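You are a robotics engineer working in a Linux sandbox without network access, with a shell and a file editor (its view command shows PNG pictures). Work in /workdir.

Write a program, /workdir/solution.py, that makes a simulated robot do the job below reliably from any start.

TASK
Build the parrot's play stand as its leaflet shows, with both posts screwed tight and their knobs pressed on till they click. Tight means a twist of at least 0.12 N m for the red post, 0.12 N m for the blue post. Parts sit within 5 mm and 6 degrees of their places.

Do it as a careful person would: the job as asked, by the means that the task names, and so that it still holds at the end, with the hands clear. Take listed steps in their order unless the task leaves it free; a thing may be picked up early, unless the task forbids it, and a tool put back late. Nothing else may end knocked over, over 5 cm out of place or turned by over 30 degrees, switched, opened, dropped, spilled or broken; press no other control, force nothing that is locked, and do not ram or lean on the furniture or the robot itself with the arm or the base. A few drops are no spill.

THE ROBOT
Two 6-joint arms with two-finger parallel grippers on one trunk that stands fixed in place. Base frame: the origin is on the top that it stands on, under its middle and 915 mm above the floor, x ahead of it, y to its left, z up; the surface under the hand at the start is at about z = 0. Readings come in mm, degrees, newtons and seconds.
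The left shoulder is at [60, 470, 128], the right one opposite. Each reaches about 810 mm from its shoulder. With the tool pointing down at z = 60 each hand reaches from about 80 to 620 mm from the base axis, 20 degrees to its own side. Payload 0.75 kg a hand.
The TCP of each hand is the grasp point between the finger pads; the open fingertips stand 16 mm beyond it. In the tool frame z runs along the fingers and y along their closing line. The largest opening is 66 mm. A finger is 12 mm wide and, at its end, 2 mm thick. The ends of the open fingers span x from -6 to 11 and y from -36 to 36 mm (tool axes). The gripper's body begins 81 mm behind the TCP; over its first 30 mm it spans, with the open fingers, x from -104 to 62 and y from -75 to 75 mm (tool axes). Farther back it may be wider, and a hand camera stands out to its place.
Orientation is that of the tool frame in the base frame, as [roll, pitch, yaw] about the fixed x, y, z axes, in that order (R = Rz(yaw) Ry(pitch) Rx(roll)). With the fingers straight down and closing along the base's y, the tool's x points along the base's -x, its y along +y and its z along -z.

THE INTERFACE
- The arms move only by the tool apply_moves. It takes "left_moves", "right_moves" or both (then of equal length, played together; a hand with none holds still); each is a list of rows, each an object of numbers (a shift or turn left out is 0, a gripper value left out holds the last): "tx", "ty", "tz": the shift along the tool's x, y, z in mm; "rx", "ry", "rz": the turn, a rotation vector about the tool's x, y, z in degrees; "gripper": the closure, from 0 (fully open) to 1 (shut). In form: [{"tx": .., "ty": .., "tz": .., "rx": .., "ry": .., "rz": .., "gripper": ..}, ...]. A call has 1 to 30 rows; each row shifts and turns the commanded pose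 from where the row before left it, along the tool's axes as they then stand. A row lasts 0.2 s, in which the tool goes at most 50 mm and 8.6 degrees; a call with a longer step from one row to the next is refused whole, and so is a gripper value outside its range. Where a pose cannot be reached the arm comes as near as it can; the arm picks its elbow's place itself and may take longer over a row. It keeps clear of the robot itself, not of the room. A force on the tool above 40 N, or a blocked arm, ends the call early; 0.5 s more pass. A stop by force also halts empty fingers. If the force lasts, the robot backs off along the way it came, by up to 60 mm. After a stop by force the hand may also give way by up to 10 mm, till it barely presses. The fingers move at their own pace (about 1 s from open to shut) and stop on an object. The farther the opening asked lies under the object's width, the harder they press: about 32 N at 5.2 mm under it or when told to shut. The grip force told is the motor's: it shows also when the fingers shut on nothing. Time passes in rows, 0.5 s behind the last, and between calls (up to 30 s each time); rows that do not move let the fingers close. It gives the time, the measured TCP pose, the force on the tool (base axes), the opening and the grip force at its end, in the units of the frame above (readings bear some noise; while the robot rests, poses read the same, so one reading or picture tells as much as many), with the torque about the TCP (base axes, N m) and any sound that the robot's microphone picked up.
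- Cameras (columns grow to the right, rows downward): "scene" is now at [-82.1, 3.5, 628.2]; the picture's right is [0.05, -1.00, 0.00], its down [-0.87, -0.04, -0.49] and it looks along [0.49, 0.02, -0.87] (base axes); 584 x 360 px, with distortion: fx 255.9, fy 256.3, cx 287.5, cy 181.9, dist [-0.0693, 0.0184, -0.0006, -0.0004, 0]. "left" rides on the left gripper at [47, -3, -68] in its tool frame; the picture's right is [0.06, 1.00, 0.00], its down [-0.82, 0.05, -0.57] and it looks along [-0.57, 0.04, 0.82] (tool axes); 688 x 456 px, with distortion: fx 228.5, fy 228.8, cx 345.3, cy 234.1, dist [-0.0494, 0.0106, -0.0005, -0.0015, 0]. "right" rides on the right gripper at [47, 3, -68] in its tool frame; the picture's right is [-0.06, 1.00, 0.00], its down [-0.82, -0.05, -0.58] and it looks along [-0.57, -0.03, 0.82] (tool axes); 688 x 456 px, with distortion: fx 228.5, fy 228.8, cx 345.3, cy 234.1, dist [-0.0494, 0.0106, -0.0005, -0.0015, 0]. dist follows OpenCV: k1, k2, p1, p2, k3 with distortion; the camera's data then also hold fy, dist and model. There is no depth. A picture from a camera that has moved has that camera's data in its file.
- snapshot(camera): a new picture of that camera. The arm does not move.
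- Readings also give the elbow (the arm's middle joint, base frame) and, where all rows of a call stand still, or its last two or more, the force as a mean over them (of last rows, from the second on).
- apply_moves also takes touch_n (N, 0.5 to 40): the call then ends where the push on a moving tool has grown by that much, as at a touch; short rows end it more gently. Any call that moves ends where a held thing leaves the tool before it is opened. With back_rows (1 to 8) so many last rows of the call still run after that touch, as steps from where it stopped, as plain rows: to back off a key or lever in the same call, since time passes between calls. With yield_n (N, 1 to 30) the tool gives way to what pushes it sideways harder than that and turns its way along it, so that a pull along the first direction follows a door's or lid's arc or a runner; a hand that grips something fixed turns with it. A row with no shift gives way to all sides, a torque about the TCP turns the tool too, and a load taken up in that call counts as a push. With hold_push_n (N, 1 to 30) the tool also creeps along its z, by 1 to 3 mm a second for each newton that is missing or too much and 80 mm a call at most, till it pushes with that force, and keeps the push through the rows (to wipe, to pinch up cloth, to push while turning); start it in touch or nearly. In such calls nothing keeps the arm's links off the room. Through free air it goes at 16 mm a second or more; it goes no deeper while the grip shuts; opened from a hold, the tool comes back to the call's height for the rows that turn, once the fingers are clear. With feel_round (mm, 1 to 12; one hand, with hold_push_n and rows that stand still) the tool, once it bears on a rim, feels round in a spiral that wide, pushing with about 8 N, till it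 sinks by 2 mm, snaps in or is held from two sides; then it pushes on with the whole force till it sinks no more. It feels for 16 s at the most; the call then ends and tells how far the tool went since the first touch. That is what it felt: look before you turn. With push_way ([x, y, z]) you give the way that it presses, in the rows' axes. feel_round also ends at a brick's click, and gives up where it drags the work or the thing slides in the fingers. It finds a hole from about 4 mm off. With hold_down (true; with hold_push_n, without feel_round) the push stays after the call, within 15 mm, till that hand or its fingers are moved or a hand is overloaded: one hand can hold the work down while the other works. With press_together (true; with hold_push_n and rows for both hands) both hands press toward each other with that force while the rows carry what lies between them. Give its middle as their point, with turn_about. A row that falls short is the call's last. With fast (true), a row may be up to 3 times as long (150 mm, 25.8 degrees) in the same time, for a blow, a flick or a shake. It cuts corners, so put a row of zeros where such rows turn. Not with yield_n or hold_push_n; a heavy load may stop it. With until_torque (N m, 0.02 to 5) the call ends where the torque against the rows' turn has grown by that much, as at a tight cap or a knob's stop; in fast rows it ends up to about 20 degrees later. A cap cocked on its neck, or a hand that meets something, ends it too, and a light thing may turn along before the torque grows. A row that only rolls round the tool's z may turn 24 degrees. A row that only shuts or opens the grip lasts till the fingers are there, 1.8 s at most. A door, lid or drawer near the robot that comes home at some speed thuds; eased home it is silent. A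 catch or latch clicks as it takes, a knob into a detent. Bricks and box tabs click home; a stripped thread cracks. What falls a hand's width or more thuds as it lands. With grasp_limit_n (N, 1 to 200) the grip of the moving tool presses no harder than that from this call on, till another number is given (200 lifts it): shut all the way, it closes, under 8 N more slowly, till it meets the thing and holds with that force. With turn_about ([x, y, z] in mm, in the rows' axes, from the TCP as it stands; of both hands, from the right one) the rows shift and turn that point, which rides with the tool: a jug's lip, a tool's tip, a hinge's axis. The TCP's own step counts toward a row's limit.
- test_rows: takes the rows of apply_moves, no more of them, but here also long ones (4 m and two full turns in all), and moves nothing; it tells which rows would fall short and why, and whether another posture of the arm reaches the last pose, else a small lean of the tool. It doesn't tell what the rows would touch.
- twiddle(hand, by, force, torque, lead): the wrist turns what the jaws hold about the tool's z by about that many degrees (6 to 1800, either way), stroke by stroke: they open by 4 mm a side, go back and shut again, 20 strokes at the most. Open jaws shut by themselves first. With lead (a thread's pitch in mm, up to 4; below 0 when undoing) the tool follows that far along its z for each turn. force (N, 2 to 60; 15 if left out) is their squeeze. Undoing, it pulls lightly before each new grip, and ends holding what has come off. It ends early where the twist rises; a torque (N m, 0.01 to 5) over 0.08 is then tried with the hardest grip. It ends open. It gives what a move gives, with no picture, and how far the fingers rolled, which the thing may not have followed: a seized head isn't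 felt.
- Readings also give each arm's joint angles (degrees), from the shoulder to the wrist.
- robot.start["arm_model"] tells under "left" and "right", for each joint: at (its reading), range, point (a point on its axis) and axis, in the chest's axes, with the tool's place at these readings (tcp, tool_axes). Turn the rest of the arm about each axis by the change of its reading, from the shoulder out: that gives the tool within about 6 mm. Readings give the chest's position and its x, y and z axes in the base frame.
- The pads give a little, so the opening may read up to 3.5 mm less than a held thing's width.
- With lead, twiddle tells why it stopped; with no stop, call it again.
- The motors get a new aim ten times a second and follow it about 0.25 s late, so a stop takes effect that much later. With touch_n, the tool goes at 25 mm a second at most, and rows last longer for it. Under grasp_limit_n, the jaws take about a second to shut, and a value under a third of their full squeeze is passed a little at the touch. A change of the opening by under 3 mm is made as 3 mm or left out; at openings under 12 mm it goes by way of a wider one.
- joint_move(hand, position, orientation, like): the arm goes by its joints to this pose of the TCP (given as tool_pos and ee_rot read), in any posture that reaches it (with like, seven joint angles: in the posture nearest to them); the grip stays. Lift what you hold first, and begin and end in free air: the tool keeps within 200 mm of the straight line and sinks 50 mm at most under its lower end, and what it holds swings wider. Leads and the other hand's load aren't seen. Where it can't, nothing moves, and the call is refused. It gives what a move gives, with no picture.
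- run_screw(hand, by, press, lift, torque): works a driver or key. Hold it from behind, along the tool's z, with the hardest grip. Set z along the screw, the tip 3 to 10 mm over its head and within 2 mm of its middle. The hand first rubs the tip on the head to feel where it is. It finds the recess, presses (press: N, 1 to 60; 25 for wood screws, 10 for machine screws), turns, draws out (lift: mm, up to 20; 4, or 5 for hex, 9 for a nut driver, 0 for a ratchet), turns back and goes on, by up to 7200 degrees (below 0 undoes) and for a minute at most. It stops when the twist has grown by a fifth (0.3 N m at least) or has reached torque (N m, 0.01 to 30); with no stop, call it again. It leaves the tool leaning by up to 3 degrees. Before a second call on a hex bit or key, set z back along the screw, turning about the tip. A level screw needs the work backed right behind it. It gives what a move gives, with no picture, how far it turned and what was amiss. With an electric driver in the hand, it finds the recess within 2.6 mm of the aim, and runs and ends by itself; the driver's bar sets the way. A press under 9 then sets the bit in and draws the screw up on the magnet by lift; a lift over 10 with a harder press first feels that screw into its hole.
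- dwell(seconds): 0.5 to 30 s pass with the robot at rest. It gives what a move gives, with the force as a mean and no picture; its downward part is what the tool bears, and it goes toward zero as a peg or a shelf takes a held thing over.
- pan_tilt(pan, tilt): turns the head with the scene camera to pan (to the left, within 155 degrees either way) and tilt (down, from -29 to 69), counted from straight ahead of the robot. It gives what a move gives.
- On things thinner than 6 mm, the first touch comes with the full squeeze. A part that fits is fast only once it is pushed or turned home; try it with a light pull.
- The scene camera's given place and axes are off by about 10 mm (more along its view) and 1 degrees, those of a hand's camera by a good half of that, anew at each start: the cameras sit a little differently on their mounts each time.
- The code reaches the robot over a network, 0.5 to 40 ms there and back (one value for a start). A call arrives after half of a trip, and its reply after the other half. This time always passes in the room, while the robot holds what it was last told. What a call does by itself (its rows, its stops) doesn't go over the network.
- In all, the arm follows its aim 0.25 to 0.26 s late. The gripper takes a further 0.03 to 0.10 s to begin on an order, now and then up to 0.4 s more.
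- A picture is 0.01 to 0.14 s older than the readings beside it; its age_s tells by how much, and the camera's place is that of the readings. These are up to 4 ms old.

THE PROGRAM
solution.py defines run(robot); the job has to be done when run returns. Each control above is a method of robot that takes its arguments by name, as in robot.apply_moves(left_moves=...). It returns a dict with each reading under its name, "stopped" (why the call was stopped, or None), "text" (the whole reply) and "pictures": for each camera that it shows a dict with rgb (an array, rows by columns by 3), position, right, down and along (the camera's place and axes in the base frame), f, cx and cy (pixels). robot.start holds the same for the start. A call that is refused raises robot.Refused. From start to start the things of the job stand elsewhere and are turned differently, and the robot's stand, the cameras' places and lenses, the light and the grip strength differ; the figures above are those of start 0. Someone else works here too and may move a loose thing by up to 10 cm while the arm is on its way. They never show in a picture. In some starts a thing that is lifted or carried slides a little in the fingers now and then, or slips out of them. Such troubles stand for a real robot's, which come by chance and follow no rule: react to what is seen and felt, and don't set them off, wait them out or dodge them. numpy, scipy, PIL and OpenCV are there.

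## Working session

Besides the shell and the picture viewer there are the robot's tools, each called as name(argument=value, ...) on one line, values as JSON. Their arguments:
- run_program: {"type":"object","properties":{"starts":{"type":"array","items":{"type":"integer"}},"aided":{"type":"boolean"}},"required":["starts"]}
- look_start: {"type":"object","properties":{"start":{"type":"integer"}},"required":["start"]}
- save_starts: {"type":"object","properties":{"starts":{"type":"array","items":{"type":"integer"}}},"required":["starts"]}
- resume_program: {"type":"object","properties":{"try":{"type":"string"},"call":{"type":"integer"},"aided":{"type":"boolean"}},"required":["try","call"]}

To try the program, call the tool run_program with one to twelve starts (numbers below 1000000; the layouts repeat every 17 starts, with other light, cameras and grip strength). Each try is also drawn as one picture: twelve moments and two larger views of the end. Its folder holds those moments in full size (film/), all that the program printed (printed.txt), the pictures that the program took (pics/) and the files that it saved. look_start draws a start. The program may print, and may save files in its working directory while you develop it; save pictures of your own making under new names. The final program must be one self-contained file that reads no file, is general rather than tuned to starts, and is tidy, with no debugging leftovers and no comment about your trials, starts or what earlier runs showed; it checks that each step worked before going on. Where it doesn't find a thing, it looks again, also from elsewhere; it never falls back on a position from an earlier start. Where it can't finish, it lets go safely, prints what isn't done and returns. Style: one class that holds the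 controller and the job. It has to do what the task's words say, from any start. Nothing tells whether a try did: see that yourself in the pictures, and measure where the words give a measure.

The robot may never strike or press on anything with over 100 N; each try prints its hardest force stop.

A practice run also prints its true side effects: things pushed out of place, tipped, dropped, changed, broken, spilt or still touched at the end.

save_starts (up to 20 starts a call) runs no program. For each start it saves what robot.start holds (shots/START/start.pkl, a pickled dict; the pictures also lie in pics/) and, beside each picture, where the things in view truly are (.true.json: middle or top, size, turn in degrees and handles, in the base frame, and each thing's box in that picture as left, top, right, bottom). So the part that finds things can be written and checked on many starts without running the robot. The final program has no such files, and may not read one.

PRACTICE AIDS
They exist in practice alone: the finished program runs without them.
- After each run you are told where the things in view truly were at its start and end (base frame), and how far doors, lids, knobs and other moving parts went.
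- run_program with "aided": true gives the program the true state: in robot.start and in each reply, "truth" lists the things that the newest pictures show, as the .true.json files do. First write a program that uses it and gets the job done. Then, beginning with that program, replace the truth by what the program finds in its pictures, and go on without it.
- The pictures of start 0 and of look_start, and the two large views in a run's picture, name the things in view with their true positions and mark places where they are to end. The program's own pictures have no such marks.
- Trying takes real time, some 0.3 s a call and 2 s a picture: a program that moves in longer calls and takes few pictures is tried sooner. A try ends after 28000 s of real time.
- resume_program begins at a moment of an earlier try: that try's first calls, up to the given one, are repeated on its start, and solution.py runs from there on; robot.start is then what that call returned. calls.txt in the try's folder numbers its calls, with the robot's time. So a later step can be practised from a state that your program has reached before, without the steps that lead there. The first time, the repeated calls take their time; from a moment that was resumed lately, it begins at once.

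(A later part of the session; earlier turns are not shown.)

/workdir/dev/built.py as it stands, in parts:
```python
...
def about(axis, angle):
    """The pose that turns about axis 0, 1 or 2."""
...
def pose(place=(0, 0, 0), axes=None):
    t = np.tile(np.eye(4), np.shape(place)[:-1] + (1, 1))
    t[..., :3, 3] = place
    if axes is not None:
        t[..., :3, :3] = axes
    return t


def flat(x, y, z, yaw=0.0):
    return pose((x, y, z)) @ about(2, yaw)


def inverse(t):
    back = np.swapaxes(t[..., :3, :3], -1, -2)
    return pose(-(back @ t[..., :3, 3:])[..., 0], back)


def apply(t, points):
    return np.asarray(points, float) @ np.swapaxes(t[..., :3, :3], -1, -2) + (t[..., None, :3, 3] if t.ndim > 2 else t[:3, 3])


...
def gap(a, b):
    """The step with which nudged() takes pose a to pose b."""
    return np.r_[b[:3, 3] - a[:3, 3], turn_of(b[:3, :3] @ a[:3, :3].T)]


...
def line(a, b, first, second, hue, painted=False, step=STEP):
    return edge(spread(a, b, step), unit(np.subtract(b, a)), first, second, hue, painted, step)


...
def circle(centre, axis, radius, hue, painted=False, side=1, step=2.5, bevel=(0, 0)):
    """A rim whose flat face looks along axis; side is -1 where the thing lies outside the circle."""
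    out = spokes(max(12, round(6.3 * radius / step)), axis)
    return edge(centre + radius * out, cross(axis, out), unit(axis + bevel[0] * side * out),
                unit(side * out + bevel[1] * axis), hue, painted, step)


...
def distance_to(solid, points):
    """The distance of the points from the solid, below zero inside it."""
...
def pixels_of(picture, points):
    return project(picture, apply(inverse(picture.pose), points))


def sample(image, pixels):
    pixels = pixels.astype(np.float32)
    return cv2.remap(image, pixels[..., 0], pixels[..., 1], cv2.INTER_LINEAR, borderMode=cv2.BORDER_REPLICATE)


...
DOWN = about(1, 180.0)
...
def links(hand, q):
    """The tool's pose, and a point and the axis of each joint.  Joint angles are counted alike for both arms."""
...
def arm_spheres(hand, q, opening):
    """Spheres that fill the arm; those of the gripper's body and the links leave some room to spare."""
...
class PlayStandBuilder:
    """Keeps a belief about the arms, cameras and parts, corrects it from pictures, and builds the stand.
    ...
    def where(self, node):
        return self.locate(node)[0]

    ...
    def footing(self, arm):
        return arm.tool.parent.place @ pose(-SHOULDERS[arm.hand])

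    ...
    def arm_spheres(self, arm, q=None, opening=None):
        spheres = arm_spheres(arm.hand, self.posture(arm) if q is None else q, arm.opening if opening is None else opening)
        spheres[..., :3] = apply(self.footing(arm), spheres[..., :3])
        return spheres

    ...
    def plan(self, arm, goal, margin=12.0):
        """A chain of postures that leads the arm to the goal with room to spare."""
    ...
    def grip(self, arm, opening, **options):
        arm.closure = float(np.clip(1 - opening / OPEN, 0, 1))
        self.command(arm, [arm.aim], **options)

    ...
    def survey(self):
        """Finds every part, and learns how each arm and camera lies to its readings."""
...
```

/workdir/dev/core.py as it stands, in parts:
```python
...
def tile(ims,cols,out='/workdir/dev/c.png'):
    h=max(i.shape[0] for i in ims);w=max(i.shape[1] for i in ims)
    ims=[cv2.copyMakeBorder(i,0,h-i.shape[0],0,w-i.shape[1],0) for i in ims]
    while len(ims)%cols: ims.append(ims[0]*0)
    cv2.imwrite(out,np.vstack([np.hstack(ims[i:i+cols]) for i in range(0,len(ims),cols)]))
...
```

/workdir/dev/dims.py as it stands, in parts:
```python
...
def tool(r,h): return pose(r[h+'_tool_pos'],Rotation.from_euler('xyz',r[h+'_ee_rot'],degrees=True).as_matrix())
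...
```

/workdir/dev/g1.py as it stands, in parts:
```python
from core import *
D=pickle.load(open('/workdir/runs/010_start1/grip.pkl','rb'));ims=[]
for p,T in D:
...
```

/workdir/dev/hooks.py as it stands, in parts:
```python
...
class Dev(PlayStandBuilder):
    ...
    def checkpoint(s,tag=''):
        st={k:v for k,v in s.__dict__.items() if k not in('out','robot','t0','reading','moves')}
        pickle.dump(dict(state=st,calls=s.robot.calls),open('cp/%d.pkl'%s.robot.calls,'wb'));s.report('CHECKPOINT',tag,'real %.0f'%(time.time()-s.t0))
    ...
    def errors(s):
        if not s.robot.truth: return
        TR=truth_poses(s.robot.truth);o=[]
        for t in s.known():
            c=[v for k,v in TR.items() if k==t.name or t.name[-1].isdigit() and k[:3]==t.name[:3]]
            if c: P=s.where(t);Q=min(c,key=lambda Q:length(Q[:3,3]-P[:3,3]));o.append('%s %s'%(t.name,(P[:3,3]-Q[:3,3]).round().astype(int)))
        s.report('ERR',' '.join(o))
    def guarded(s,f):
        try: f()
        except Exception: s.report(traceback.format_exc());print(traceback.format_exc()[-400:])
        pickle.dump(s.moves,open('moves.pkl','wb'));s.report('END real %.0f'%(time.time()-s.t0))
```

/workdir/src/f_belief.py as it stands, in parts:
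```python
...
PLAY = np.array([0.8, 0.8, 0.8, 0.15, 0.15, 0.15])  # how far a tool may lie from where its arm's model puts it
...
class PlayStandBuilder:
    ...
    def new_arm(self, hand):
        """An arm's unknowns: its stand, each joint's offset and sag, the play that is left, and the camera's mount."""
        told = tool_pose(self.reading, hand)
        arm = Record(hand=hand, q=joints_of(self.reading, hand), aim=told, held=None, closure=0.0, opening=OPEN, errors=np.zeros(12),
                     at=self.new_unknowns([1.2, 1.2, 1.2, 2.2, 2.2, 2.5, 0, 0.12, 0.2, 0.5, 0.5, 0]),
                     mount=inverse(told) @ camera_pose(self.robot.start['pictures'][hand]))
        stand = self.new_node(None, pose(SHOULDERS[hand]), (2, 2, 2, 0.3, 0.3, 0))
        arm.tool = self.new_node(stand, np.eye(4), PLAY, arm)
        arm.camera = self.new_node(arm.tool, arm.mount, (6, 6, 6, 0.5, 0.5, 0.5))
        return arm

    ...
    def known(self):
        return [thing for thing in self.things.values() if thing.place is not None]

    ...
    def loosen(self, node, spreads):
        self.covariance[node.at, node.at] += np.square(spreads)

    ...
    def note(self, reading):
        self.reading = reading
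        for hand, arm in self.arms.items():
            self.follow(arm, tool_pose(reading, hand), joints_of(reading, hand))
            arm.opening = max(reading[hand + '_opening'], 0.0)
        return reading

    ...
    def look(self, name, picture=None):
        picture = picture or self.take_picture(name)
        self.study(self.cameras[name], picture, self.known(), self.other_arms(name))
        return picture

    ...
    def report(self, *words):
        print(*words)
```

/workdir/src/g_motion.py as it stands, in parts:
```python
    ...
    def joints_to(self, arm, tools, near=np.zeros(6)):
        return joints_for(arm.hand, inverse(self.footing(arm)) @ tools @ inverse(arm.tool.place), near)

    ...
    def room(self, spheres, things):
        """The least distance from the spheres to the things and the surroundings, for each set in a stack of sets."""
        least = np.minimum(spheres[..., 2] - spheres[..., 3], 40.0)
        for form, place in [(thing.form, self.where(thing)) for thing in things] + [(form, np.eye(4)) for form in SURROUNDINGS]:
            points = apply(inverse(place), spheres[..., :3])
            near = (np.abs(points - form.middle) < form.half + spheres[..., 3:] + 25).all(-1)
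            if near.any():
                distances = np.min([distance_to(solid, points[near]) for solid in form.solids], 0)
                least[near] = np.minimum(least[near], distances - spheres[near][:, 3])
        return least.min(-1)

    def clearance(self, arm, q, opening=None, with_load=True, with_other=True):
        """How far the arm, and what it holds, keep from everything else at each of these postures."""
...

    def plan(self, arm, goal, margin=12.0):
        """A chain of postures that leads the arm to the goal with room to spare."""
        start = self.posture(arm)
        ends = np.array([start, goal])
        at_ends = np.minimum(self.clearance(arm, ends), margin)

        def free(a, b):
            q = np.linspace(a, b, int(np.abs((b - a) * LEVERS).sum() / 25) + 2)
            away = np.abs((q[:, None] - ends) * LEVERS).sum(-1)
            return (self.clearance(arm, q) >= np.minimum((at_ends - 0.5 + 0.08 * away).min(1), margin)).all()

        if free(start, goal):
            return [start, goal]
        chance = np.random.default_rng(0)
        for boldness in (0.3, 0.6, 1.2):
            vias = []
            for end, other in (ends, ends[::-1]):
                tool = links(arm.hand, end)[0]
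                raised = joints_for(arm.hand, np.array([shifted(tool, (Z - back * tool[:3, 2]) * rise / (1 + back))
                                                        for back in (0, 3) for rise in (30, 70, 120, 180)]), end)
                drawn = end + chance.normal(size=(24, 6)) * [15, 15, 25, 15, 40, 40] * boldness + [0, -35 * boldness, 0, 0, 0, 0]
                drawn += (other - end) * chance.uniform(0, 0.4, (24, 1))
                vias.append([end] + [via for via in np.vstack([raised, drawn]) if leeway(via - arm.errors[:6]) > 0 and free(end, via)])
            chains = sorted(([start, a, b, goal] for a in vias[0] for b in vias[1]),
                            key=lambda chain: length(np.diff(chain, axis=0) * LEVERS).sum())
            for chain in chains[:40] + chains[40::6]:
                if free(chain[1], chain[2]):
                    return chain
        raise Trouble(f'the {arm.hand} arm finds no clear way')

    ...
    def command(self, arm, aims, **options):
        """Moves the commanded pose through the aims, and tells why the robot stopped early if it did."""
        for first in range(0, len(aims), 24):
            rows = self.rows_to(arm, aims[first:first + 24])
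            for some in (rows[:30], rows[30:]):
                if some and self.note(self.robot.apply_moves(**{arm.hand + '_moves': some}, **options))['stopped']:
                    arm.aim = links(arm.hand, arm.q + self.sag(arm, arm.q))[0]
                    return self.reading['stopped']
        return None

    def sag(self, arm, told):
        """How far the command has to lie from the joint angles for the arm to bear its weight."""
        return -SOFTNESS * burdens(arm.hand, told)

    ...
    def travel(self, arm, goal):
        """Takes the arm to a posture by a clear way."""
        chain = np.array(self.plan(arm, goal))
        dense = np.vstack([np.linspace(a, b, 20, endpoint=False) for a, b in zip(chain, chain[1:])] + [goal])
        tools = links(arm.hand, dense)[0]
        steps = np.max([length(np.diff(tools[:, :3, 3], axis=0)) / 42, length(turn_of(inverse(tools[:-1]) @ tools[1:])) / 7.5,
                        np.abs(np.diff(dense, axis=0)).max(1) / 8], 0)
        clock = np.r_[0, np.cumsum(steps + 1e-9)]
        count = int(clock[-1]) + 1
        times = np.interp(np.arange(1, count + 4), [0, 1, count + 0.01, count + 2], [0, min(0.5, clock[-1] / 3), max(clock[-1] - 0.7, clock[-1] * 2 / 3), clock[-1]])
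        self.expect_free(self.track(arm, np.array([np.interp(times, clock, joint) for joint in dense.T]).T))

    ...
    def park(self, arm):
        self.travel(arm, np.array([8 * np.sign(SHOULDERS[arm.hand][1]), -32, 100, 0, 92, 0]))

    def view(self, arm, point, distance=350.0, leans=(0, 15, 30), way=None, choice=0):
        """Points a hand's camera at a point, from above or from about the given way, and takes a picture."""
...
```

```bash
cd /workdir; cat > dev/g2.py <<'E'
from core import *
M=pickle.load(open('/workdir/runs/010_start1/moves.pkl','rb'))
for m in M: print(m[7],m[0],m[6],'from',m[1].round(),'to',m[2][-1].round(1),'err',(m[3]-m[2][-1]).round(2),m[5])
ims=[cv2.resize(cv2.imread('/workdir/runs/010_start1/film/'+f),None,fx=.7,fy=.7) for f in ('07_28s.png','08_37s.png','10_45s.png')]
ims+=[cv2.resize(cv2.imread('/workdir/runs/010_start1/ov/'+f),None,fx=.65,fy=.65) for f in ('0018_left.jpg','0021_left.jpg','0024_left.jpg')]
tile(ims,3)
E
cd dev; python g2.py; cat ../runs/010_start1/printed.txt | tail -30 | cut -c1-200
```

```text
1 left 17 from [-63.  36.  34.   0. 111. -63.] to [  8. -32. 100.   0.  92.   0.] err [ 3.28 -0.51 -0.05 -2.44  0.05  2.43] None
2 right 8 from [ 24.  -3.  81.  -0. 103.  24.] to [ -8. -32. 100.   0.  92.   0.] err [-0.83 -0.84 -0.3   0.83  0.05 -0.56] None
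4 left 14 from [ 11. -33. 100.  -2.  92.   2.] to [-65.6   8.5  66.5   0.  105.   -5.6] err [-0.43  0.19 -0.32  0.12 -0.07 -0.19] None
6 left 8 from [-66.   9.  66.   0. 105.  -6.] to [-51.  -23.7 100.8   2.1 100.3  -8.2] err [ 0.15 -0.22 -0.29 -0.15  0.01 -0.03] None
8 left 11 from [-51. -24. 101.   2. 100.  -8.] to [  8.1 -31.6  99.7   1.7  89.4  -2.9] err [ 0.03 -0.16  0.23 -0.09 -0.35  0.14] None
9 right 13 from [ -9. -33. 100.   1.  92.  -1.] to [ 52.6 -12.4  92.4   0.  100.1  -7.4] err [-0.2   0.    0.42 -0.13 -0.24 -0.03] None
11 right 9 from [ 53. -13.  93.  -0. 100.  -7.] to [ 16.8 -19.2  98.4  -3.4 102.8  -0.5] err [ 0.02 -0.22 -0.12  0.12  0.16 -0.29] None
13 right 8 from [ 17. -19.  98.  -3. 103.  -1.] to [ -7.6 -31.3  99.4  -3.4  93.8  -1.7] err [ 0.19 -0.33  0.17 -0.11 -0.33  0.28] None
15 right 15 from [ -7. -32. 100.  -3.  93.  -1.] to [60.7 11.8 94.  -3.4 76.3 58.5] err [-0.14  0.28 -0.4   0.51 -0.04 -0.33] None
17 left 19 from [  8. -32. 100.   2.  89.  -3.] to [-64.  -15.1 146.7  23.8 -35.9 -19.5] err [ 0.07  0.42  0.32 -0.58 -0.23  0.32] None
19 right 15 from [61. 12. 93. -3. 76. 58.] to [ 60.4  11.8  93.7  -3.2  76.3 -31.8] err [-0.1  -0.13  0.37 -0.2  -0.06  0.03] None
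22 right 15 from [ 60.  11.  94.  -4.  76. -32.] to [  60.6   11.5   94.3   -3.5   75.8 -121.5] err [-0.04  0.15 -0.22  0.28 -0.16  0.1 ] None
```

View /workdir/dev/c.png

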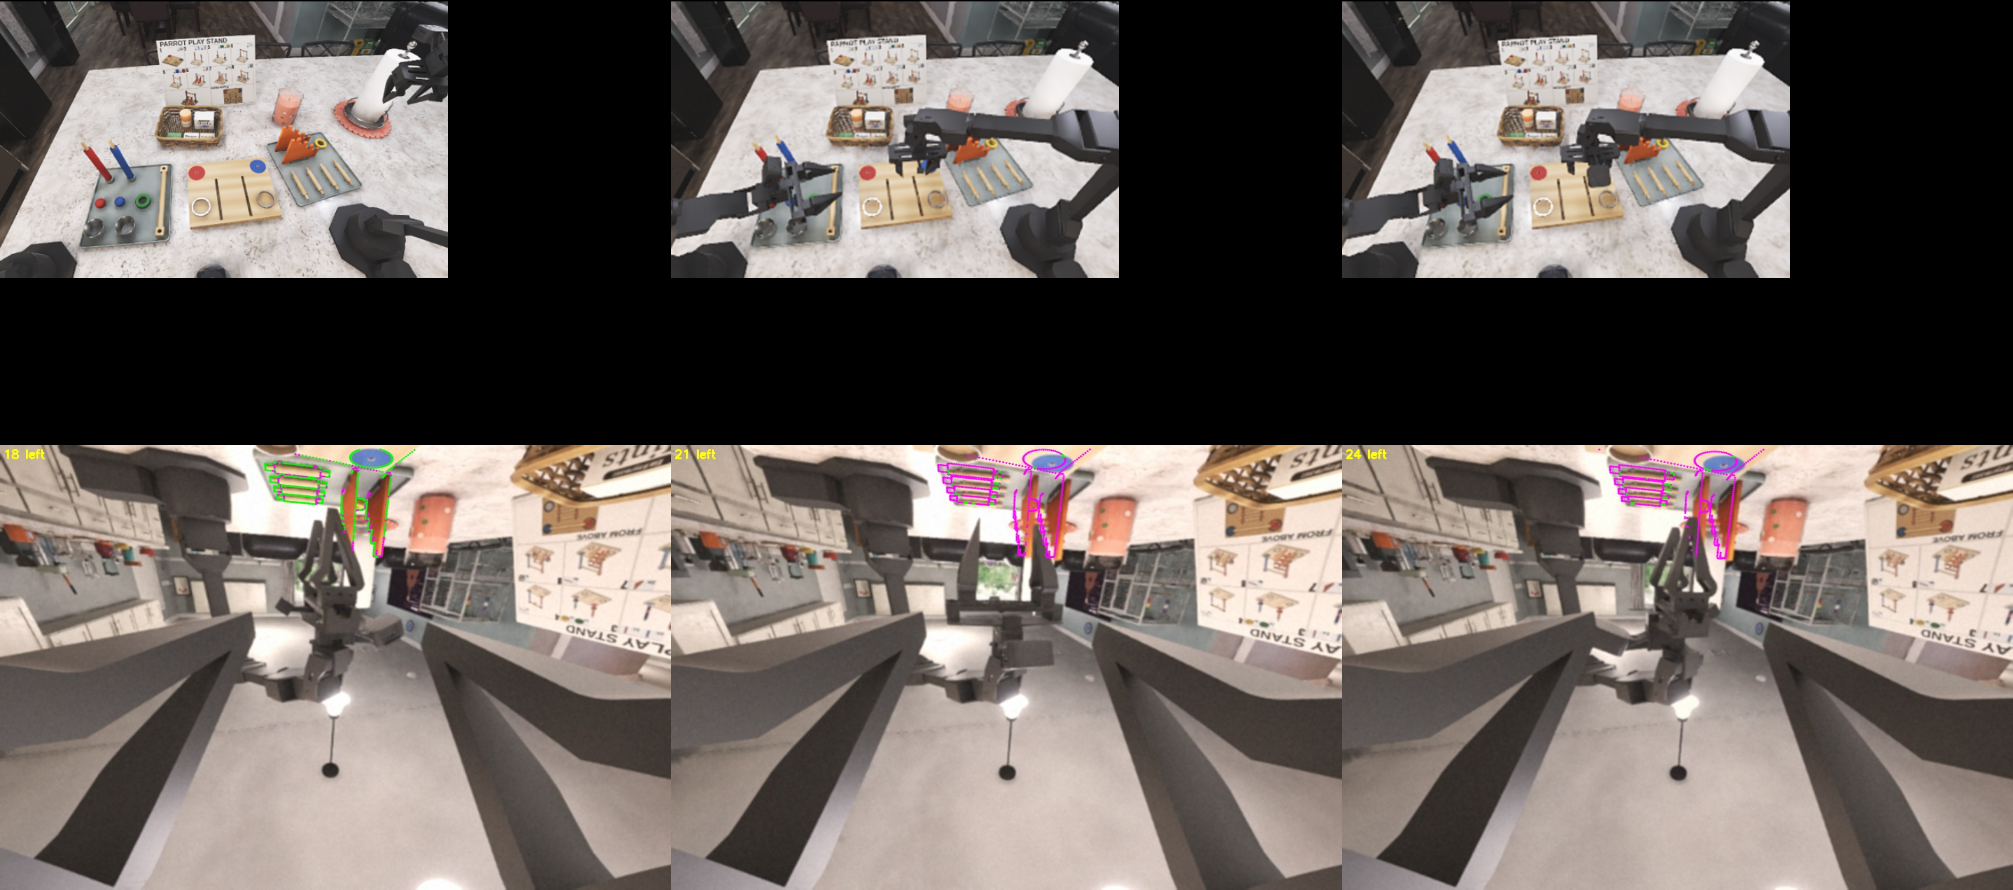

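```bash
cd /workdir/dev; cat > g3.py <<'E'
from core import *
d=pickle.load(open('/workdir/runs/010_start1/cp/14.pkl','rb'))
B=PlayStandBuilder.__new__(PlayStandBuilder);B.__dict__.update(d['state'])
L=B.arms['left'];goal=np.array([-64,-15.1,146.7,23.8,-35.9,-19.5])+L.errors[:6]
ch=np.array(B.plan(L,goal));print(ch)
post=B.things['blue post'];P=B.where(post);print(P[:3,3])
for a,b in zip(ch,ch[1:]):
  for q in np.linspace(a,b,14):
    s=B.arm_spheres(L,q);dd=np.min([distance_to(so,apply(inverse(P),s[:,:3])) for so in post.form.solids],0)-s[:,3]
    T=B.footing(L)@links('left',q)[0];k=dd.argmin()
    print(q.round(),dd.min().round(),k,len(s),apply(inverse(T),s[k,:3]).round(),'pin top in tool',apply(inverse(T)@P,[0,0,205]).round())
E
python g3.py; python - <<'E'
import json
for n in ('023','026','030'):
    d=json.load(open(f'/workdir/runs/010_start1/pics/{n}_left.json'));print({k:v for k,v in d.items() if k in('position','along','right','age_s')})
E
```

```text
[[  9.43 -32.5  100.12  -0.03  91.65   0.23]
 [  9.43 -32.5  100.12  -0.03  91.65   0.23]
 [-49.77 -18.24 135.01  12.11  -5.2  -13.67]
 [-62.86 -15.8  147.05  22.16 -33.21 -16.66]]
[344.79 249.03   7.58]
[  9. -32. 100.  -0.  92.   0.] 251.0 1 187 [  6. -34.  14.] pin top in tool [  38. -266.  122.]
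[  9. -32. 100.  -0.  92.   0.] 251.0 1 187 [  6. -34.  14.] pin top in tool [  38. -266.  122.]
[  9. -32. 100.  -0.  92.   0.] 251.0 1 187 [  6. -34.  14.] pin top in tool [  38. -266.  122.]
[  9. -32. 100.  -0.  92.   0.] 251.0 1 187 [  6. -34.  14.] pin top in tool [  38. -266.  122.]
[  9. -32. 100.  -0.  92.   0.] 251.0 1 187 [  6. -34.  14.] pin top in tool [  38. -266.  122.]
[  9. -32. 100.  -0.  92.   0.] 251.0 1 187 [  6. -34.  14.] pin top in tool [  38. -266.  122.]
[  9. -32. 100.  -0.  92.   0.] 251.0 1 187 [  6. -34.  14.] pin top in tool [  38. -266.  122.]
[  9. -32. 100.  -0.  92.   0.] 251.0 1 187 [  6. -34.  14.] pin top in tool [  38. -266.  122.]
[  9. -32. 100.  -0.  92.   0.] 251.0 1 187 [  6. -34.  14.] pin top in tool [  38. -266.  122.]
[  9. -32. 100.  -0.  92.   0.] 251.0 1 187 [  6. -34.  14.] pin top in tool [  38. -266.  122.]
[  9. -32. 100.  -0.  92.   0.] 251.0 1 187 [  6. -34.  14.] pin top in tool [  38. -266.  122.]
[  9. -32. 100.  -0.  92.   0.] 251.0 1 187 [  6. -34.  14.] pin top in tool [  38. -266.  122.]
[  9. -32. 100.  -0.  92.   0.] 251.0 1 187 [  6. -34.  14.] pin top in tool [  38. -266.  122.]
[  9. -32. 100.  -0.  92.   0.] 251.0 1 187 [  6. -34.  14.] pin top in tool [  38. -266.  122.]
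[  9. -32. 100.  -0.  92.   0.] 251.0 1 187 [  6. -34.  14.] pin top in tool [  38. -266.  122.]
[  5. -31. 103.   1.  84.  -1.] 230.0 3 187 [  6. -36.   7.] pin top in tool [  48. -250.  103.]
[  0. -30. 105.   2.  77.  -2.] 208.0 5 187 [  6. -39.  -2.] pin top in tool [  56. -231.   85.]
[ -4. -29. 108.   3.  69.  -3.] 184.0 7 187 [  6. -42. -13.] pin top in tool [  61. -211.   68.]
[ -9. -28. 111.   4.  62.  -4.] 159.0 11 187 [  6. -52. -45.] pin top in tool [  64. -188.   52.]
[-13. -27. 114.   5.  54.  -5.] 133.0 11 187 [  6. -52. -45.] pin top in tool [  64. -164.   37.]
[-18. -26. 116.   6.  47.  -6.] 106.0 9 187 [  7. -46. -27.] pin top in tool [  63. -138.   24.]
[-22. -25. 119.   7.  40.  -7.] 80.0 9 187 [  7. -46. -27.] pin top in tool [  61. -110.   12.]
[-27. -24. 122.   7.  32.  -8.] 55.0 9 187 [  7. -46. -27.] pin top in tool [ 57. -81.   0.]
[-32. -23. 124.   8.  25.  -9.] 39.0 7 187 [  6. -42. -13.] pin top in tool [ 53. -50. -10.]
[-36. -22. 127.   9.  17. -10.] 27.0 81 187 [ 50.  -6. -65.] pin top in tool [ 48. -19. -21.]
[-41. -20. 130.  10.  10. -12.] 15.0 79 187 [ 44.   6. -65.] pin top in tool [ 43.  13. -32.]
[-45. -19. 132.  11.   2. -13.] 16.0 25 187 [  6.  52. -45.] pin top in tool [ 37.  45. -43.]
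[-50. -18. 135.  12.  -5. -14.] 16.0 27 187 [  6.  55. -65.] pin top in tool [ 31.  78. -56.]
[-50. -18. 135.  12.  -5. -14.] 16.0 27 187 [  6.  55. -65.] pin top in tool [ 31.  78. -56.]
[-51. -18. 136.  13.  -7. -14.] 18.0 27 187 [  6.  55. -65.] pin top in tool [ 29.  85. -59.]
[-52. -18. 137.  14. -10. -14.] 22.0 27 187 [  6.  55. -65.] pin top in tool [ 27.  92. -62.]
[-53. -18. 138.  14. -12. -14.] 28.0 27 187 [  6.  55. -65.] pin top in tool [ 25.  99. -66.]
[-54. -17. 139.  15. -14. -15.] 33.0 75 187 [  8.  63. -93.] pin top in tool [ 23. 107. -69.]
[-55. -17. 140.  16. -16. -15.] 38.0 75 187 [  8.  63. -93.] pin top in tool [ 22. 114. -72.]
[-56. -17. 141.  17. -18. -15.] 43.0 75 187 [  8.  63. -93.] pin top in tool [ 20. 122. -76.]
[-57. -17. 141.  18. -20. -15.] 49.0 75 187 [  8.  63. -93.] pin top in tool [ 18. 130. -79.]
[-58. -17. 142.  18. -22. -16.] 55.0 75 187 [  8.  63. -93.] pin top in tool [ 16. 137. -83.]
[-59. -17. 143.  19. -25. -16.] 62.0 75 187 [  8.  63. -93.] pin top in tool [ 15. 145. -87.]
[-60. -16. 144.  20. -27. -16.] 70.0 75 187 [  8.  63. -93.] pin top in tool [ 13. 153. -92.]
[-61. -16. 145.  21. -29. -16.] 77.0 75 187 [  8.  63. -93.] pin top in tool [ 11. 160. -96.]
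[-62. -16. 146.  21. -31. -16.] 84.0 75 187 [  8.  63. -93.] pin top in tool [   9.  168. -101.]
[-63. -16. 147.  22. -33. -17.] 90.0 74 187 [   8.   63. -103.] pin top in tool [   7.  175. -106.]
{'position': [172.3, 164.9, 167.2], 'right': [0.9696, 0.2262, -0.0928], 'along': [0.2435, -0.859, 0.4504], 'age_s': 0.043}
{'position': [171.2, 165.0, 166.5], 'right': [0.9708, 0.2212, -0.0926], 'along': [0.239, -0.8608, 0.4495], 'age_s': 0.043}
{'position': [170.7, 165.2, 165.5], 'right': [0.9709, 0.2208, -0.0931], 'along': [0.2389, -0.8615, 0.4479], 'age_s': 0.033}
```

```bash
cd /workdir; python - <<'E'
import re
p='src/g_motion.py';s=open(p).read()
s=s.replace("least = np.minimum(spheres[..., 2] - spheres[..., 3], 40.0)","least = np.minimum(spheres[..., 2] - spheres[..., 3], 35.0)")
s=s.replace("form.half + spheres[..., 3:] + 25)","form.half + spheres[..., 3:] + 35)")
s=s.replace("def plan(self, arm, goal, margin=12.0):","def plan(self, arm, goal, margin=30.0):")
s=s.replace("(at_ends - 0.5 + 0.08 * away)","(at_ends - 0.5 + 0.1 * away)")
s=s.replace('''        chain = np.array(self.plan(arm, goal))
''','''        if not arm.aim_known:
            self.reset_aim(arm)
        chain = np.array(self.plan(arm, goal))
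''')
s=s.replace('''                    arm.aim = links(arm.hand, arm.q + self.sag(arm, arm.q))[0]
                    return self.reading['stopped']
        return None
''','''                    self.guess_aim(arm)
                    return self.reading['stopped']
        return None

    def guess_aim(self, arm):
        """After a stop, or a skill of the robot's own, the commanded pose is only roughly known."""
        arm.aim, arm.aim_known = links(arm.hand, arm.q + self.sag(arm, arm.q))[0], False

    def reset_aim(self, arm):
        """Tells the arm outright to stay where it is, so that rows count from a known pose again."""
        self.guess_aim(arm)
        try:
            self.note(self.robot.joint_move(hand=arm.hand, position=arm.aim[:3, 3].tolist(),
                                            orientation=Rotation.from_matrix(arm.aim[:3, :3]).as_euler('xyz', degrees=True).tolist(),
                                            like=list(self.reading[arm.hand + '_joint angles'])))
            arm.aim_known = True
        except self.robot.Refused as refusal:
            self.report('refused', refusal)
''')
open(p,'w').write(s)
p='src/f_belief.py';s=open(p).read()
s=s.replace("aim=told, held=None,","aim=told, aim_known=False, held=None,")
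open(p,'w').write(s)
E
cat > solution.py <<'E'
import sys; sys.path.insert(0,'/workdir/dev')
from hooks import *
def run(robot):
    B=Dev(robot)
    def job():
        B.survey();B.look('scene');B.errors();B.checkpoint('survey')
        R,L=B.arms['right'],B.arms['left'];out=[]
        def series(a):
            for k in range(4):
                B.loosen(a.tool,PLAY*3);B.look(a.hand);B.report('q',a.q,'play',gap(np.eye(4),a.tool.place),'err',a.errors[:6])
                B.note(B.robot.dwell(seconds=0.5 if k<2 else 2))
        B.travel(R,B.joints_to(R,flat(270,-90,250,0)@DOWN));series(R)
        T=pose((270,110,330))@about(2,-90)@about(1,-62)@DOWN
        B.travel(L,B.joints_to(L,T));series(L)
        for k,yaw in enumerate((0,90,180)):
            if k: B.travel(R,B.joints_to(R,flat(270,-90,250,yaw)@DOWN))
            B.look('right');B.loosen(L.tool,PLAY*3)
            p=B.look('left');out.append((p,B.where(R.tool)))
        pickle.dump(out,open('grip.pkl','wb'))
        B.park(R)
        for x,y in ((250,0),(300,200),(200,-30)):
            B.view(L,np.array([x,y,20.]),300);series(L)
    B.guarded(job)
E
cd dev; python - <<'E'
from core import *
d=pickle.load(open('/workdir/runs/010_start1/cp/14.pkl','rb'))
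B=PlayStandBuilder.__new__(PlayStandBuilder);B.__dict__.update(d['state'])
R,L=B.arms['right'],B.arms['left']
R.q=B.joints_to(R,flat(270,-90,250,0)@DOWN);print(R.q)
T=pose((270,110,330))@about(2,-90)@about(1,-62)@DOWN
print(T);q=B.joints_to(L,T);print(q,B.clearance(L,q[None]));t=time.time();print(B.plan(L,q),time.time()-t)
E
```

```text
[61.05 16.09 64.3   0.03 99.76 61.05]
[[ -0.     1.     0.   270.  ]
 [  0.47   0.    -0.88 110.  ]
 [ -0.88   0.    -0.47 330.  ]
 [  0.     0.     0.     1.  ]]
[-41.36 -15.09 106.88 -55.7   53.29  69.33] [35.]
[array([  9.43, -32.5 , 100.12,  -0.03,  91.65,   0.23]), array([-41.36, -15.09, 106.88, -55.7 ,  53.29,  69.33])] 0.050263166427612305
```

```bash
cd /workdir; sed -i 's/pose((270,110,330))/pose((270,65,320))/' solution.py
```

```text
(no output)
```

run_program(starts=[1], aided=true)

```text
start 1: the program ran to its end; ended at 104 s after 74 calls; force stops 0; side effects: none; picture: runs/011_start1/film.png
truly, at the start (base frame, mm): play stand base middle [267.0, -90.0, 18.0], turned -90.0 degrees; ladder side middle [362.0, -366.0, 72.0], turned 8.0 degrees; ladder side middle [421.0, -357.0, 72.0], turned 8.0 degrees; ladder rung middle [255.0, -327.0, 12.0], turned -82.0 degrees; ladder rung middle [264.0, -387.0, 12.0], turned -82.0 degrees; ladder rung middle [273.0, -446.0, 12.0], turned -82.0 degrees; ladder rung middle [281.0, -505.0, 12.0], turned -82.0 degrees; treat cup middle [181.0, 324.0, 22.0], turned -91.0 degrees; treat cup middle [179.0, 234.0, 22.0], turned -91.0 degrees; yellow chew ring middle [419.0, -479.0, 13.0], turned -82.0 degrees; green chew ring middle [262.0, 197.0, 13.0], turned -91.0 degrees; perch middle [265.0, 135.0, 14.0], turned -1.0 degrees; red post middle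 [354.0, 320.0, 111.0], turned -91.0 degrees; red knob middle [267.0, 332.0, 18.0], turned -91.0 degrees; blue post middle [353.0, 245.0, 111.0], turned -91.0 degrees; blue knob middle [265.0, 270.0, 18.0], turned -91.0 degrees
truly, at the end (base frame, mm): play stand base middle [267.0, -90.0, 18.0], turned -90.0 degrees; ladder side middle [362.0, -366.0, 72.0], turned 8.0 degrees; ladder side middle [421.0, -357.0, 72.0], turned 8.0 degrees; ladder rung middle [255.0, -327.0, 12.0], turned -82.0 degrees; ladder rung middle [264.0, -387.0, 12.0], turned -82.0 degrees; ladder rung middle [273.0, -446.0, 12.0], turned -82.0 degrees; ladder rung middle [281.0, -505.0, 12.0], turned -82.0 degrees; treat cup middle [181.0, 324.0, 22.0], turned -91.0 degrees; treat cup middle [179.0, 234.0, 22.0], turned -91.0 degrees; yellow chew ring middle [419.0, -479.0, 13.0], turned -82.0 degrees; green chew ring middle [262.0, 197.0, 13.0], turned -91.0 degrees; perch middle [265.0, 135.0, 14.0], turned -1.0 degrees; red post middle [354.0, 320.0, 111.0], turned -91.0 degrees; red knob middle [267.0, 332.0, 18.0], turned -91.0 degrees; blue post middle [353.0, 245.0, 111.0], turned -91.0 degrees; blue knob middle [265.0, 270.0, 18.0], turned -91.0 degrees
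```

```bash
cd /workdir; tail -n +34 runs/011_start1/out.txt | cut -c1-200; cat > dev/g1.py <<'E'
from core import *
D=pickle.load(open('/workdir/runs/011_start1/grip.pkl','rb'));ims=[]
for k,(p,T) in enumerate(D):
    # rectify onto tool plane
    u=np.arange(-130,130,.4);z=np.arange(-230,30,.4)
    U,Zz=np.meshgrid(u,z)
    pts=np.stack([U,0*U,Zz],-1) if k!=1 else np.stack([0*U,U,Zz],-1)
    px=pixels_of(p,apply(T,pts.reshape(-1,3))).reshape(U.shape+(2,))
    im=np.clip((sample(p.rgb,px)/255)**.6*255,0,255).astype(np.uint8)[:,:,::-1].copy()
    for a in range(-120,121,20):
        x=int((a+130)/.4);cv2.line(im,(x,0),(x,8),(0,0,255),1);cv2.putText(im,str(a),(x-12,20),0,.35,(0,0,255),1)
        for b in range(-220,21,20): cv2.circle(im,(x,int((b+230)/.4)),1,(0,255,255),-1)
    for b in range(-220,21,20): cv2.putText(im,str(b),(0,int((b+230)/.4)+3),0,.35,(0,0,255),1)
    print(apply(inverse(T),p.pose[:3,3]))
    ims.append(im)
tile(ims,3)
E
cd dev; python g1.py
```

```text
  14    27   cand rung 4 right 1.0 [ 268. -382.] 0.99 85
  16    30   look scene [-0.21 -0.14 -0.48  0.02 -0.04 -0.01] bb:92/297 rp:90/56 bp:96/52 rk:100/17 bk:100/16 yr:97/21 gr:100/31 pp:82/101 s1:84/59 s2:91/64 r1:86/39 r2:88/38 r3:63/38 r4:92/39 c1:70/3
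  16    30 ERR base [-2  4  0] red post [-8  4  0] blue post [-8  4 -1] red knob [-9  3  0] blue knob [-7  3  0] yellow ring [4 6 0] green ring [-7  3  0] perch [-5  3  0] side 1 [2 6 0] side 2 [2 5 0
  16    30 CHECKPOINT survey real 29
  18    33   look right [-3.21  0.92 -1.59 -0.3  -0.4  -0.05] bb:97/429 rp:100/34 bp:98/73 rk:67/5 bk:100/39 yr:100/11 gr:98/71 pp:60/159 s2:65/121 r1:93/89 r2:63/90 r3:61/91 r4:90/89 c1:100/16
  18    33 q [ 61.43  17.18  62.8   -2.91 102.01  59.  ] play [ 1.76 -0.07  0.66  0.19 -0.34  0.06] err [-0.31 -0.74  0.44  3.37 -1.78  1.84]
  20    35   look right [-0.07 -0.1  -0.02  0.   -0.03  0.01] bb:97/429 rp:100/34 bp:99/73 rk:67/5 bk:100/39 yr:100/11 gr:99/71 pp:60/159 s2:68/121 r1:89/89 r2:64/90 r3:66/91 r4:81/89 c1:100/16
  20    35 q [ 61.45  17.2   62.73  -2.91 102.03  59.03] play [ 1.75 -0.12  0.69  0.2  -0.36  0.05] err [-0.31 -0.75  0.44  3.37 -1.79  1.83]
  22    36   look right [-0.05  0.01  0.03  0.   -0.   -0.01] bb:97/428 rp:100/35 bp:100/74 rk:77/5 bk:100/39 yr:100/11 gr:98/71 pp:60/159 s2:67/121 r1:91/89 r2:65/90 r3:66/91 r4:88/89 c1:100/16
  22    36 q [ 61.46  17.21  62.7   -2.91 102.02  59.03] play [ 1.77 -0.1   0.68  0.2  -0.36  0.06] err [-0.3  -0.75  0.45  3.37 -1.79  1.83]
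  24    39   look right [ 0.24 -0.16  0.24 -0.02  0.05  0.03] bb:97/429 rp:95/36 bp:100/74 rk:81/6 bk:100/39 yr:100/11 gr:99/72 pp:60/159 s2:65/122 r1:89/89 r2:69/90 r3:64/91 r4:88/89 c1:100/16
  24    39 q [ 61.51  17.22  62.66  -2.94 101.95  59.09] play [ 1.58 -0.24  0.49  0.22 -0.31  0.04] err [-0.3  -0.75  0.45  3.37 -1.79  1.84]
  27    46   look left [-0.11  1.2  -0.98 -0.14 -0.14 -0.56] bb:63/70 yr:84/17 s1:60/88 s2:54/83 r1:66/55 r2:68/43 r3:81/39 r4:50/48
  27    46 q [-48.56  -7.51 101.92 -52.53  44.55  64.22] play [ 1.36 -0.3  -0.81  0.25 -0.13  0.27] err [ 1.11 -0.65  0.28 -1.66  2.75  2.75]
  29    47   look left [ 0.6   0.65 -0.06 -0.06  0.07 -0.04] bb:73/70 yr:82/17 s1:59/88 s2:63/83 r1:67/55 r2:62/43 r3:84/39 r4:66/49
  29    47 q [-48.58  -7.5  101.94 -52.54  44.53  64.22] play [ 1.64  0.2  -1.35  0.31 -0.18  0.23] err [ 1.12 -0.64  0.28 -1.68  2.75  2.75]
  31    49   look left [ 0.18  0.39 -0.62 -0.08 -0.04 -0.07] bb:77/65 yr:83/17 s1:62/88 s2:69/83 r1:63/56 r2:79/43 r3:79/39 r4:64/49
  31    49 q [-48.61  -7.42 101.93 -52.81  44.25  64.4 ] play [ 2.23  0.26 -1.41  0.35 -0.26  0.3 ] err [ 1.13 -0.64  0.27 -1.68  2.75  2.75]
  33    52   look left [ 0.43  0.28  0.19  0.01  0.06 -0.04] bb:64/67 yr:79/17 s1:63/88 s2:51/83 r1:65/56 r2:75/43 r3:76/39 r4:66/49
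  33    52 q [-48.63  -7.41 102.   -52.8   44.24  64.39] play [ 2.16  0.63 -1.7   0.4  -0.24  0.26] err [ 1.13 -0.64  0.27 -1.69  2.76  2.75]
  35    54   look right [-0.24 -0.    0.09  0.01 -0.01  0.  ] bb:97/429 rp:96/37 bp:98/75 rk:100/7 bk:100/38 yr:100/11 gr:99/72 pp:62/159 s2:68/124 r1:92/89 r2:67/90 r3:65/91 r4:84/89 c1:94/17
  36    54   look left [ 0.18 -0.1   0.23  0.   -0.01  0.  ] bb:75/68 yr:81/17 s1:57/88 s2:54/83 r1:69/55 r2:75/43 r3:82/39 r4:68/49
  38    58   look right [ 0.3   0.41 -0.24 -0.01  0.23 -0.  ] bb:97/413 rp:93/56 bp:97/99 rk:95/14 bk:95/15 gr:100/36 pp:63/140 c1:85/29 c2:77/25
  39    58   look left [-0.28 -0.36 -0.29  0.03 -0.04  0.02] bb:39/70 yr:84/17 s1:60/88 s2:54/83 r1:43/55 r2:59/43 r3:72/39 r4:36/49
  41    63   look right [ 0.4   1.11 -0.29 -0.28  0.33 -0.01] bb:97/493 bp:85/26 rk:97/33 bk:100/32 gr:100/61 pp:66/193 s2:97/72 r1:84/85 r2:56/92 r3:46/45 r4:63/88 c1:89/44 c2:79/45
  42    63   look left [ 0.19  0.44  0.48 -0.01  0.05 -0.01] bb:75/70 yr:79/17 s1:61/88 s2:71/83 r1:64/55 r2:66/43 r3:82/39 r4:64/49
  47    73   look left [ 0.2  -0.08 -1.07  0.08 -0.11  0.1 ] bb:93/447 yr:67/11 pp:96/120 s1:52/86 s2:55/81 r1:61/50 r2:72/45 r3:78/42 r4:58/48
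  47    73 q [-68.33  24.4   51.96   1.94 100.48   4.62] play [ 0.5   0.51  0.35  0.01 -0.03 -0.02] err [ 1.11 -0.62  0.25 -1.68  2.75  2.76]
  49    75   look left [-0.08  0.01  0.03 -0.   -0.01  0.  ] bb:92/447 yr:62/11 pp:97/120 s1:52/86 s2:55/81 r1:61/50 r2:71/45 r3:78/42 r4:58/48
  49    75 q [-68.33  24.41  51.93   1.94 100.47   4.62] play [ 0.52  0.43  0.3  -0.01 -0.04 -0.02] err [ 1.11 -0.62  0.25 -1.68  2.75  2.76]
  51    76   look left [ 0.38  0.13 -0.13 -0.02  0.05 -0.01] bb:91/447 yr:54/11 pp:94/119 s1:52/86 s2:53/81 r1:59/50 r2:70/45 r3:81/42 r4:62/48
  51    76 q [-68.35  24.42  51.89   1.94 100.49   4.61] play [ 0.53  0.75  0.42  0.05 -0.05 -0.01] err [ 1.11 -0.63  0.26 -1.68  2.75  2.76]
  53    79   look left [-0.07  0.07 -0.05 -0.01 -0.01 -0.  ] bb:92/447 yr:66/11 pp:91/118 s1:54/86 s2:54/81 r1:57/50 r2:66/45 r3:74/42 r4:61/48
  53    79 q [-68.36  24.46  51.83   1.95 100.49   4.6 ] play [ 0.58  0.69  0.45  0.04 -0.06 -0.01] err [ 1.11 -0.63  0.26 -1.68  2.75  2.77]
  57    84   look left [-0.43 -0.48  0.53  0.09 -0.05 -0.01] bb:93/154 rp:96/127 bp:95/59 rk:100/37 bk:100/40 yr:68/5 gr:88/66 pp:60/199 s1:54/80 c1:76/43
  57    84 q [-50.05  -6.59  93.82   1.81  90.1   -6.73] play [ 0.19 -0.29 -0.34 -0.09  0.01  0.02] err [ 1.09 -0.6   0.25 -1.67  2.76  2.73]
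  59    86   look left [ 0.    0.03  0.1  -0.01  0.01  0.01] bb:97/153 rp:97/127 bp:94/60 rk:100/37 bk:100/40 yr:38/5 gr:87/66 pp:73/199 s1:56/80 c1:81/44
  59    86 q [-50.03  -6.62  93.87   1.81  90.09  -6.72] play [ 0.21 -0.27 -0.4  -0.08  0.01  0.02] err [ 1.07 -0.58  0.24 -1.66  2.77  2.71]
  61    87   look left [-0.05  0.07  0.04 -0.   -0.01  0.01] bb:97/153 rp:96/127 bp:90/60 rk:100/37 bk:100/40 gr:86/66 pp:76/199 s1:52/80 c1:86/44
  61    87 q [-50.03  -6.64  93.92   1.81  90.08  -6.74] play [ 0.26 -0.24 -0.41 -0.09 -0.    0.01] err [ 1.07 -0.58  0.24 -1.65  2.77  2.7 ]
  63    90   look left [-0.02  0.07 -0.01  0.   -0.01 -0.  ] bb:96/153 rp:98/127 bp:94/60 rk:100/37 bk:100/40 gr:88/66 pp:76/199 s1:54/80 c1:88/44
  63    90 q [-50.01  -6.68  93.99   1.82  89.99  -6.76] play [ 0.3  -0.21 -0.38 -0.1  -0.01  0.01] err [ 1.06 -0.59  0.24 -1.65  2.77  2.7 ]
  67    95   look left [ 0.62  0.39 -0.8  -0.03 -0.07  0.  ] bb:76/452 pp:81/101 s1:68/96 s2:52/88 r1:55/53 r2:40/46 r3:69/43 r4:36/49
  67    95 q [-74.94  28.04  46.78   1.49 102.55  -1.49] play [ 0.27  0.61  0.57 -0.08 -0.05 -0.  ] err [ 1.08 -0.58  0.23 -1.65  2.78  2.72]
  69    97   look left [ 0.04 -0.    0.07  0.01  0.02  0.01] bb:91/452 pp:95/101 s1:69/96 s2:53/88 r1:61/53 r2:73/46 r3:80/43 r4:63/49
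  69    97 q [-74.94  28.06  46.72   1.48 102.56  -1.49] play [ 0.26  0.62  0.51 -0.07 -0.04 -0.01] err [ 1.08 -0.58  0.23 -1.65  2.78  2.72]
  71    98   look left [-0.05  0.08 -0.06 -0.01 -0.01 -0.  ] bb:91/452 pp:97/100 s1:72/96 s2:53/88 r1:57/53 r2:78/46 r3:81/43 r4:60/49
  71    98 q [-74.94  28.08  46.66   1.48 102.57  -1.48] play [ 0.33  0.59  0.55 -0.07 -0.05 -0.01] err [ 1.08 -0.58  0.23 -1.65  2.77  2.72]
  73   101   look left [ 0.1   0.1  -0.08 -0.02 -0.01 -0.02] bb:86/452 pp:82/100 s1:67/96 s2:54/88 r1:66/53 r2:74/46 r3:73/43 r4:55/49
  73   101 q [-74.96  28.11  46.58   1.48 102.58  -1.48] play [ 0.37  0.7   0.61 -0.08 -0.07  0.01] err [ 1.08 -0.58  0.23 -1.65  2.77  2.72]
  74   104 END real 111
[ -7.34 225.54 -57.51]
[-228.92   -0.7   -63.65]
[   2.69 -230.65  -56.97]
```

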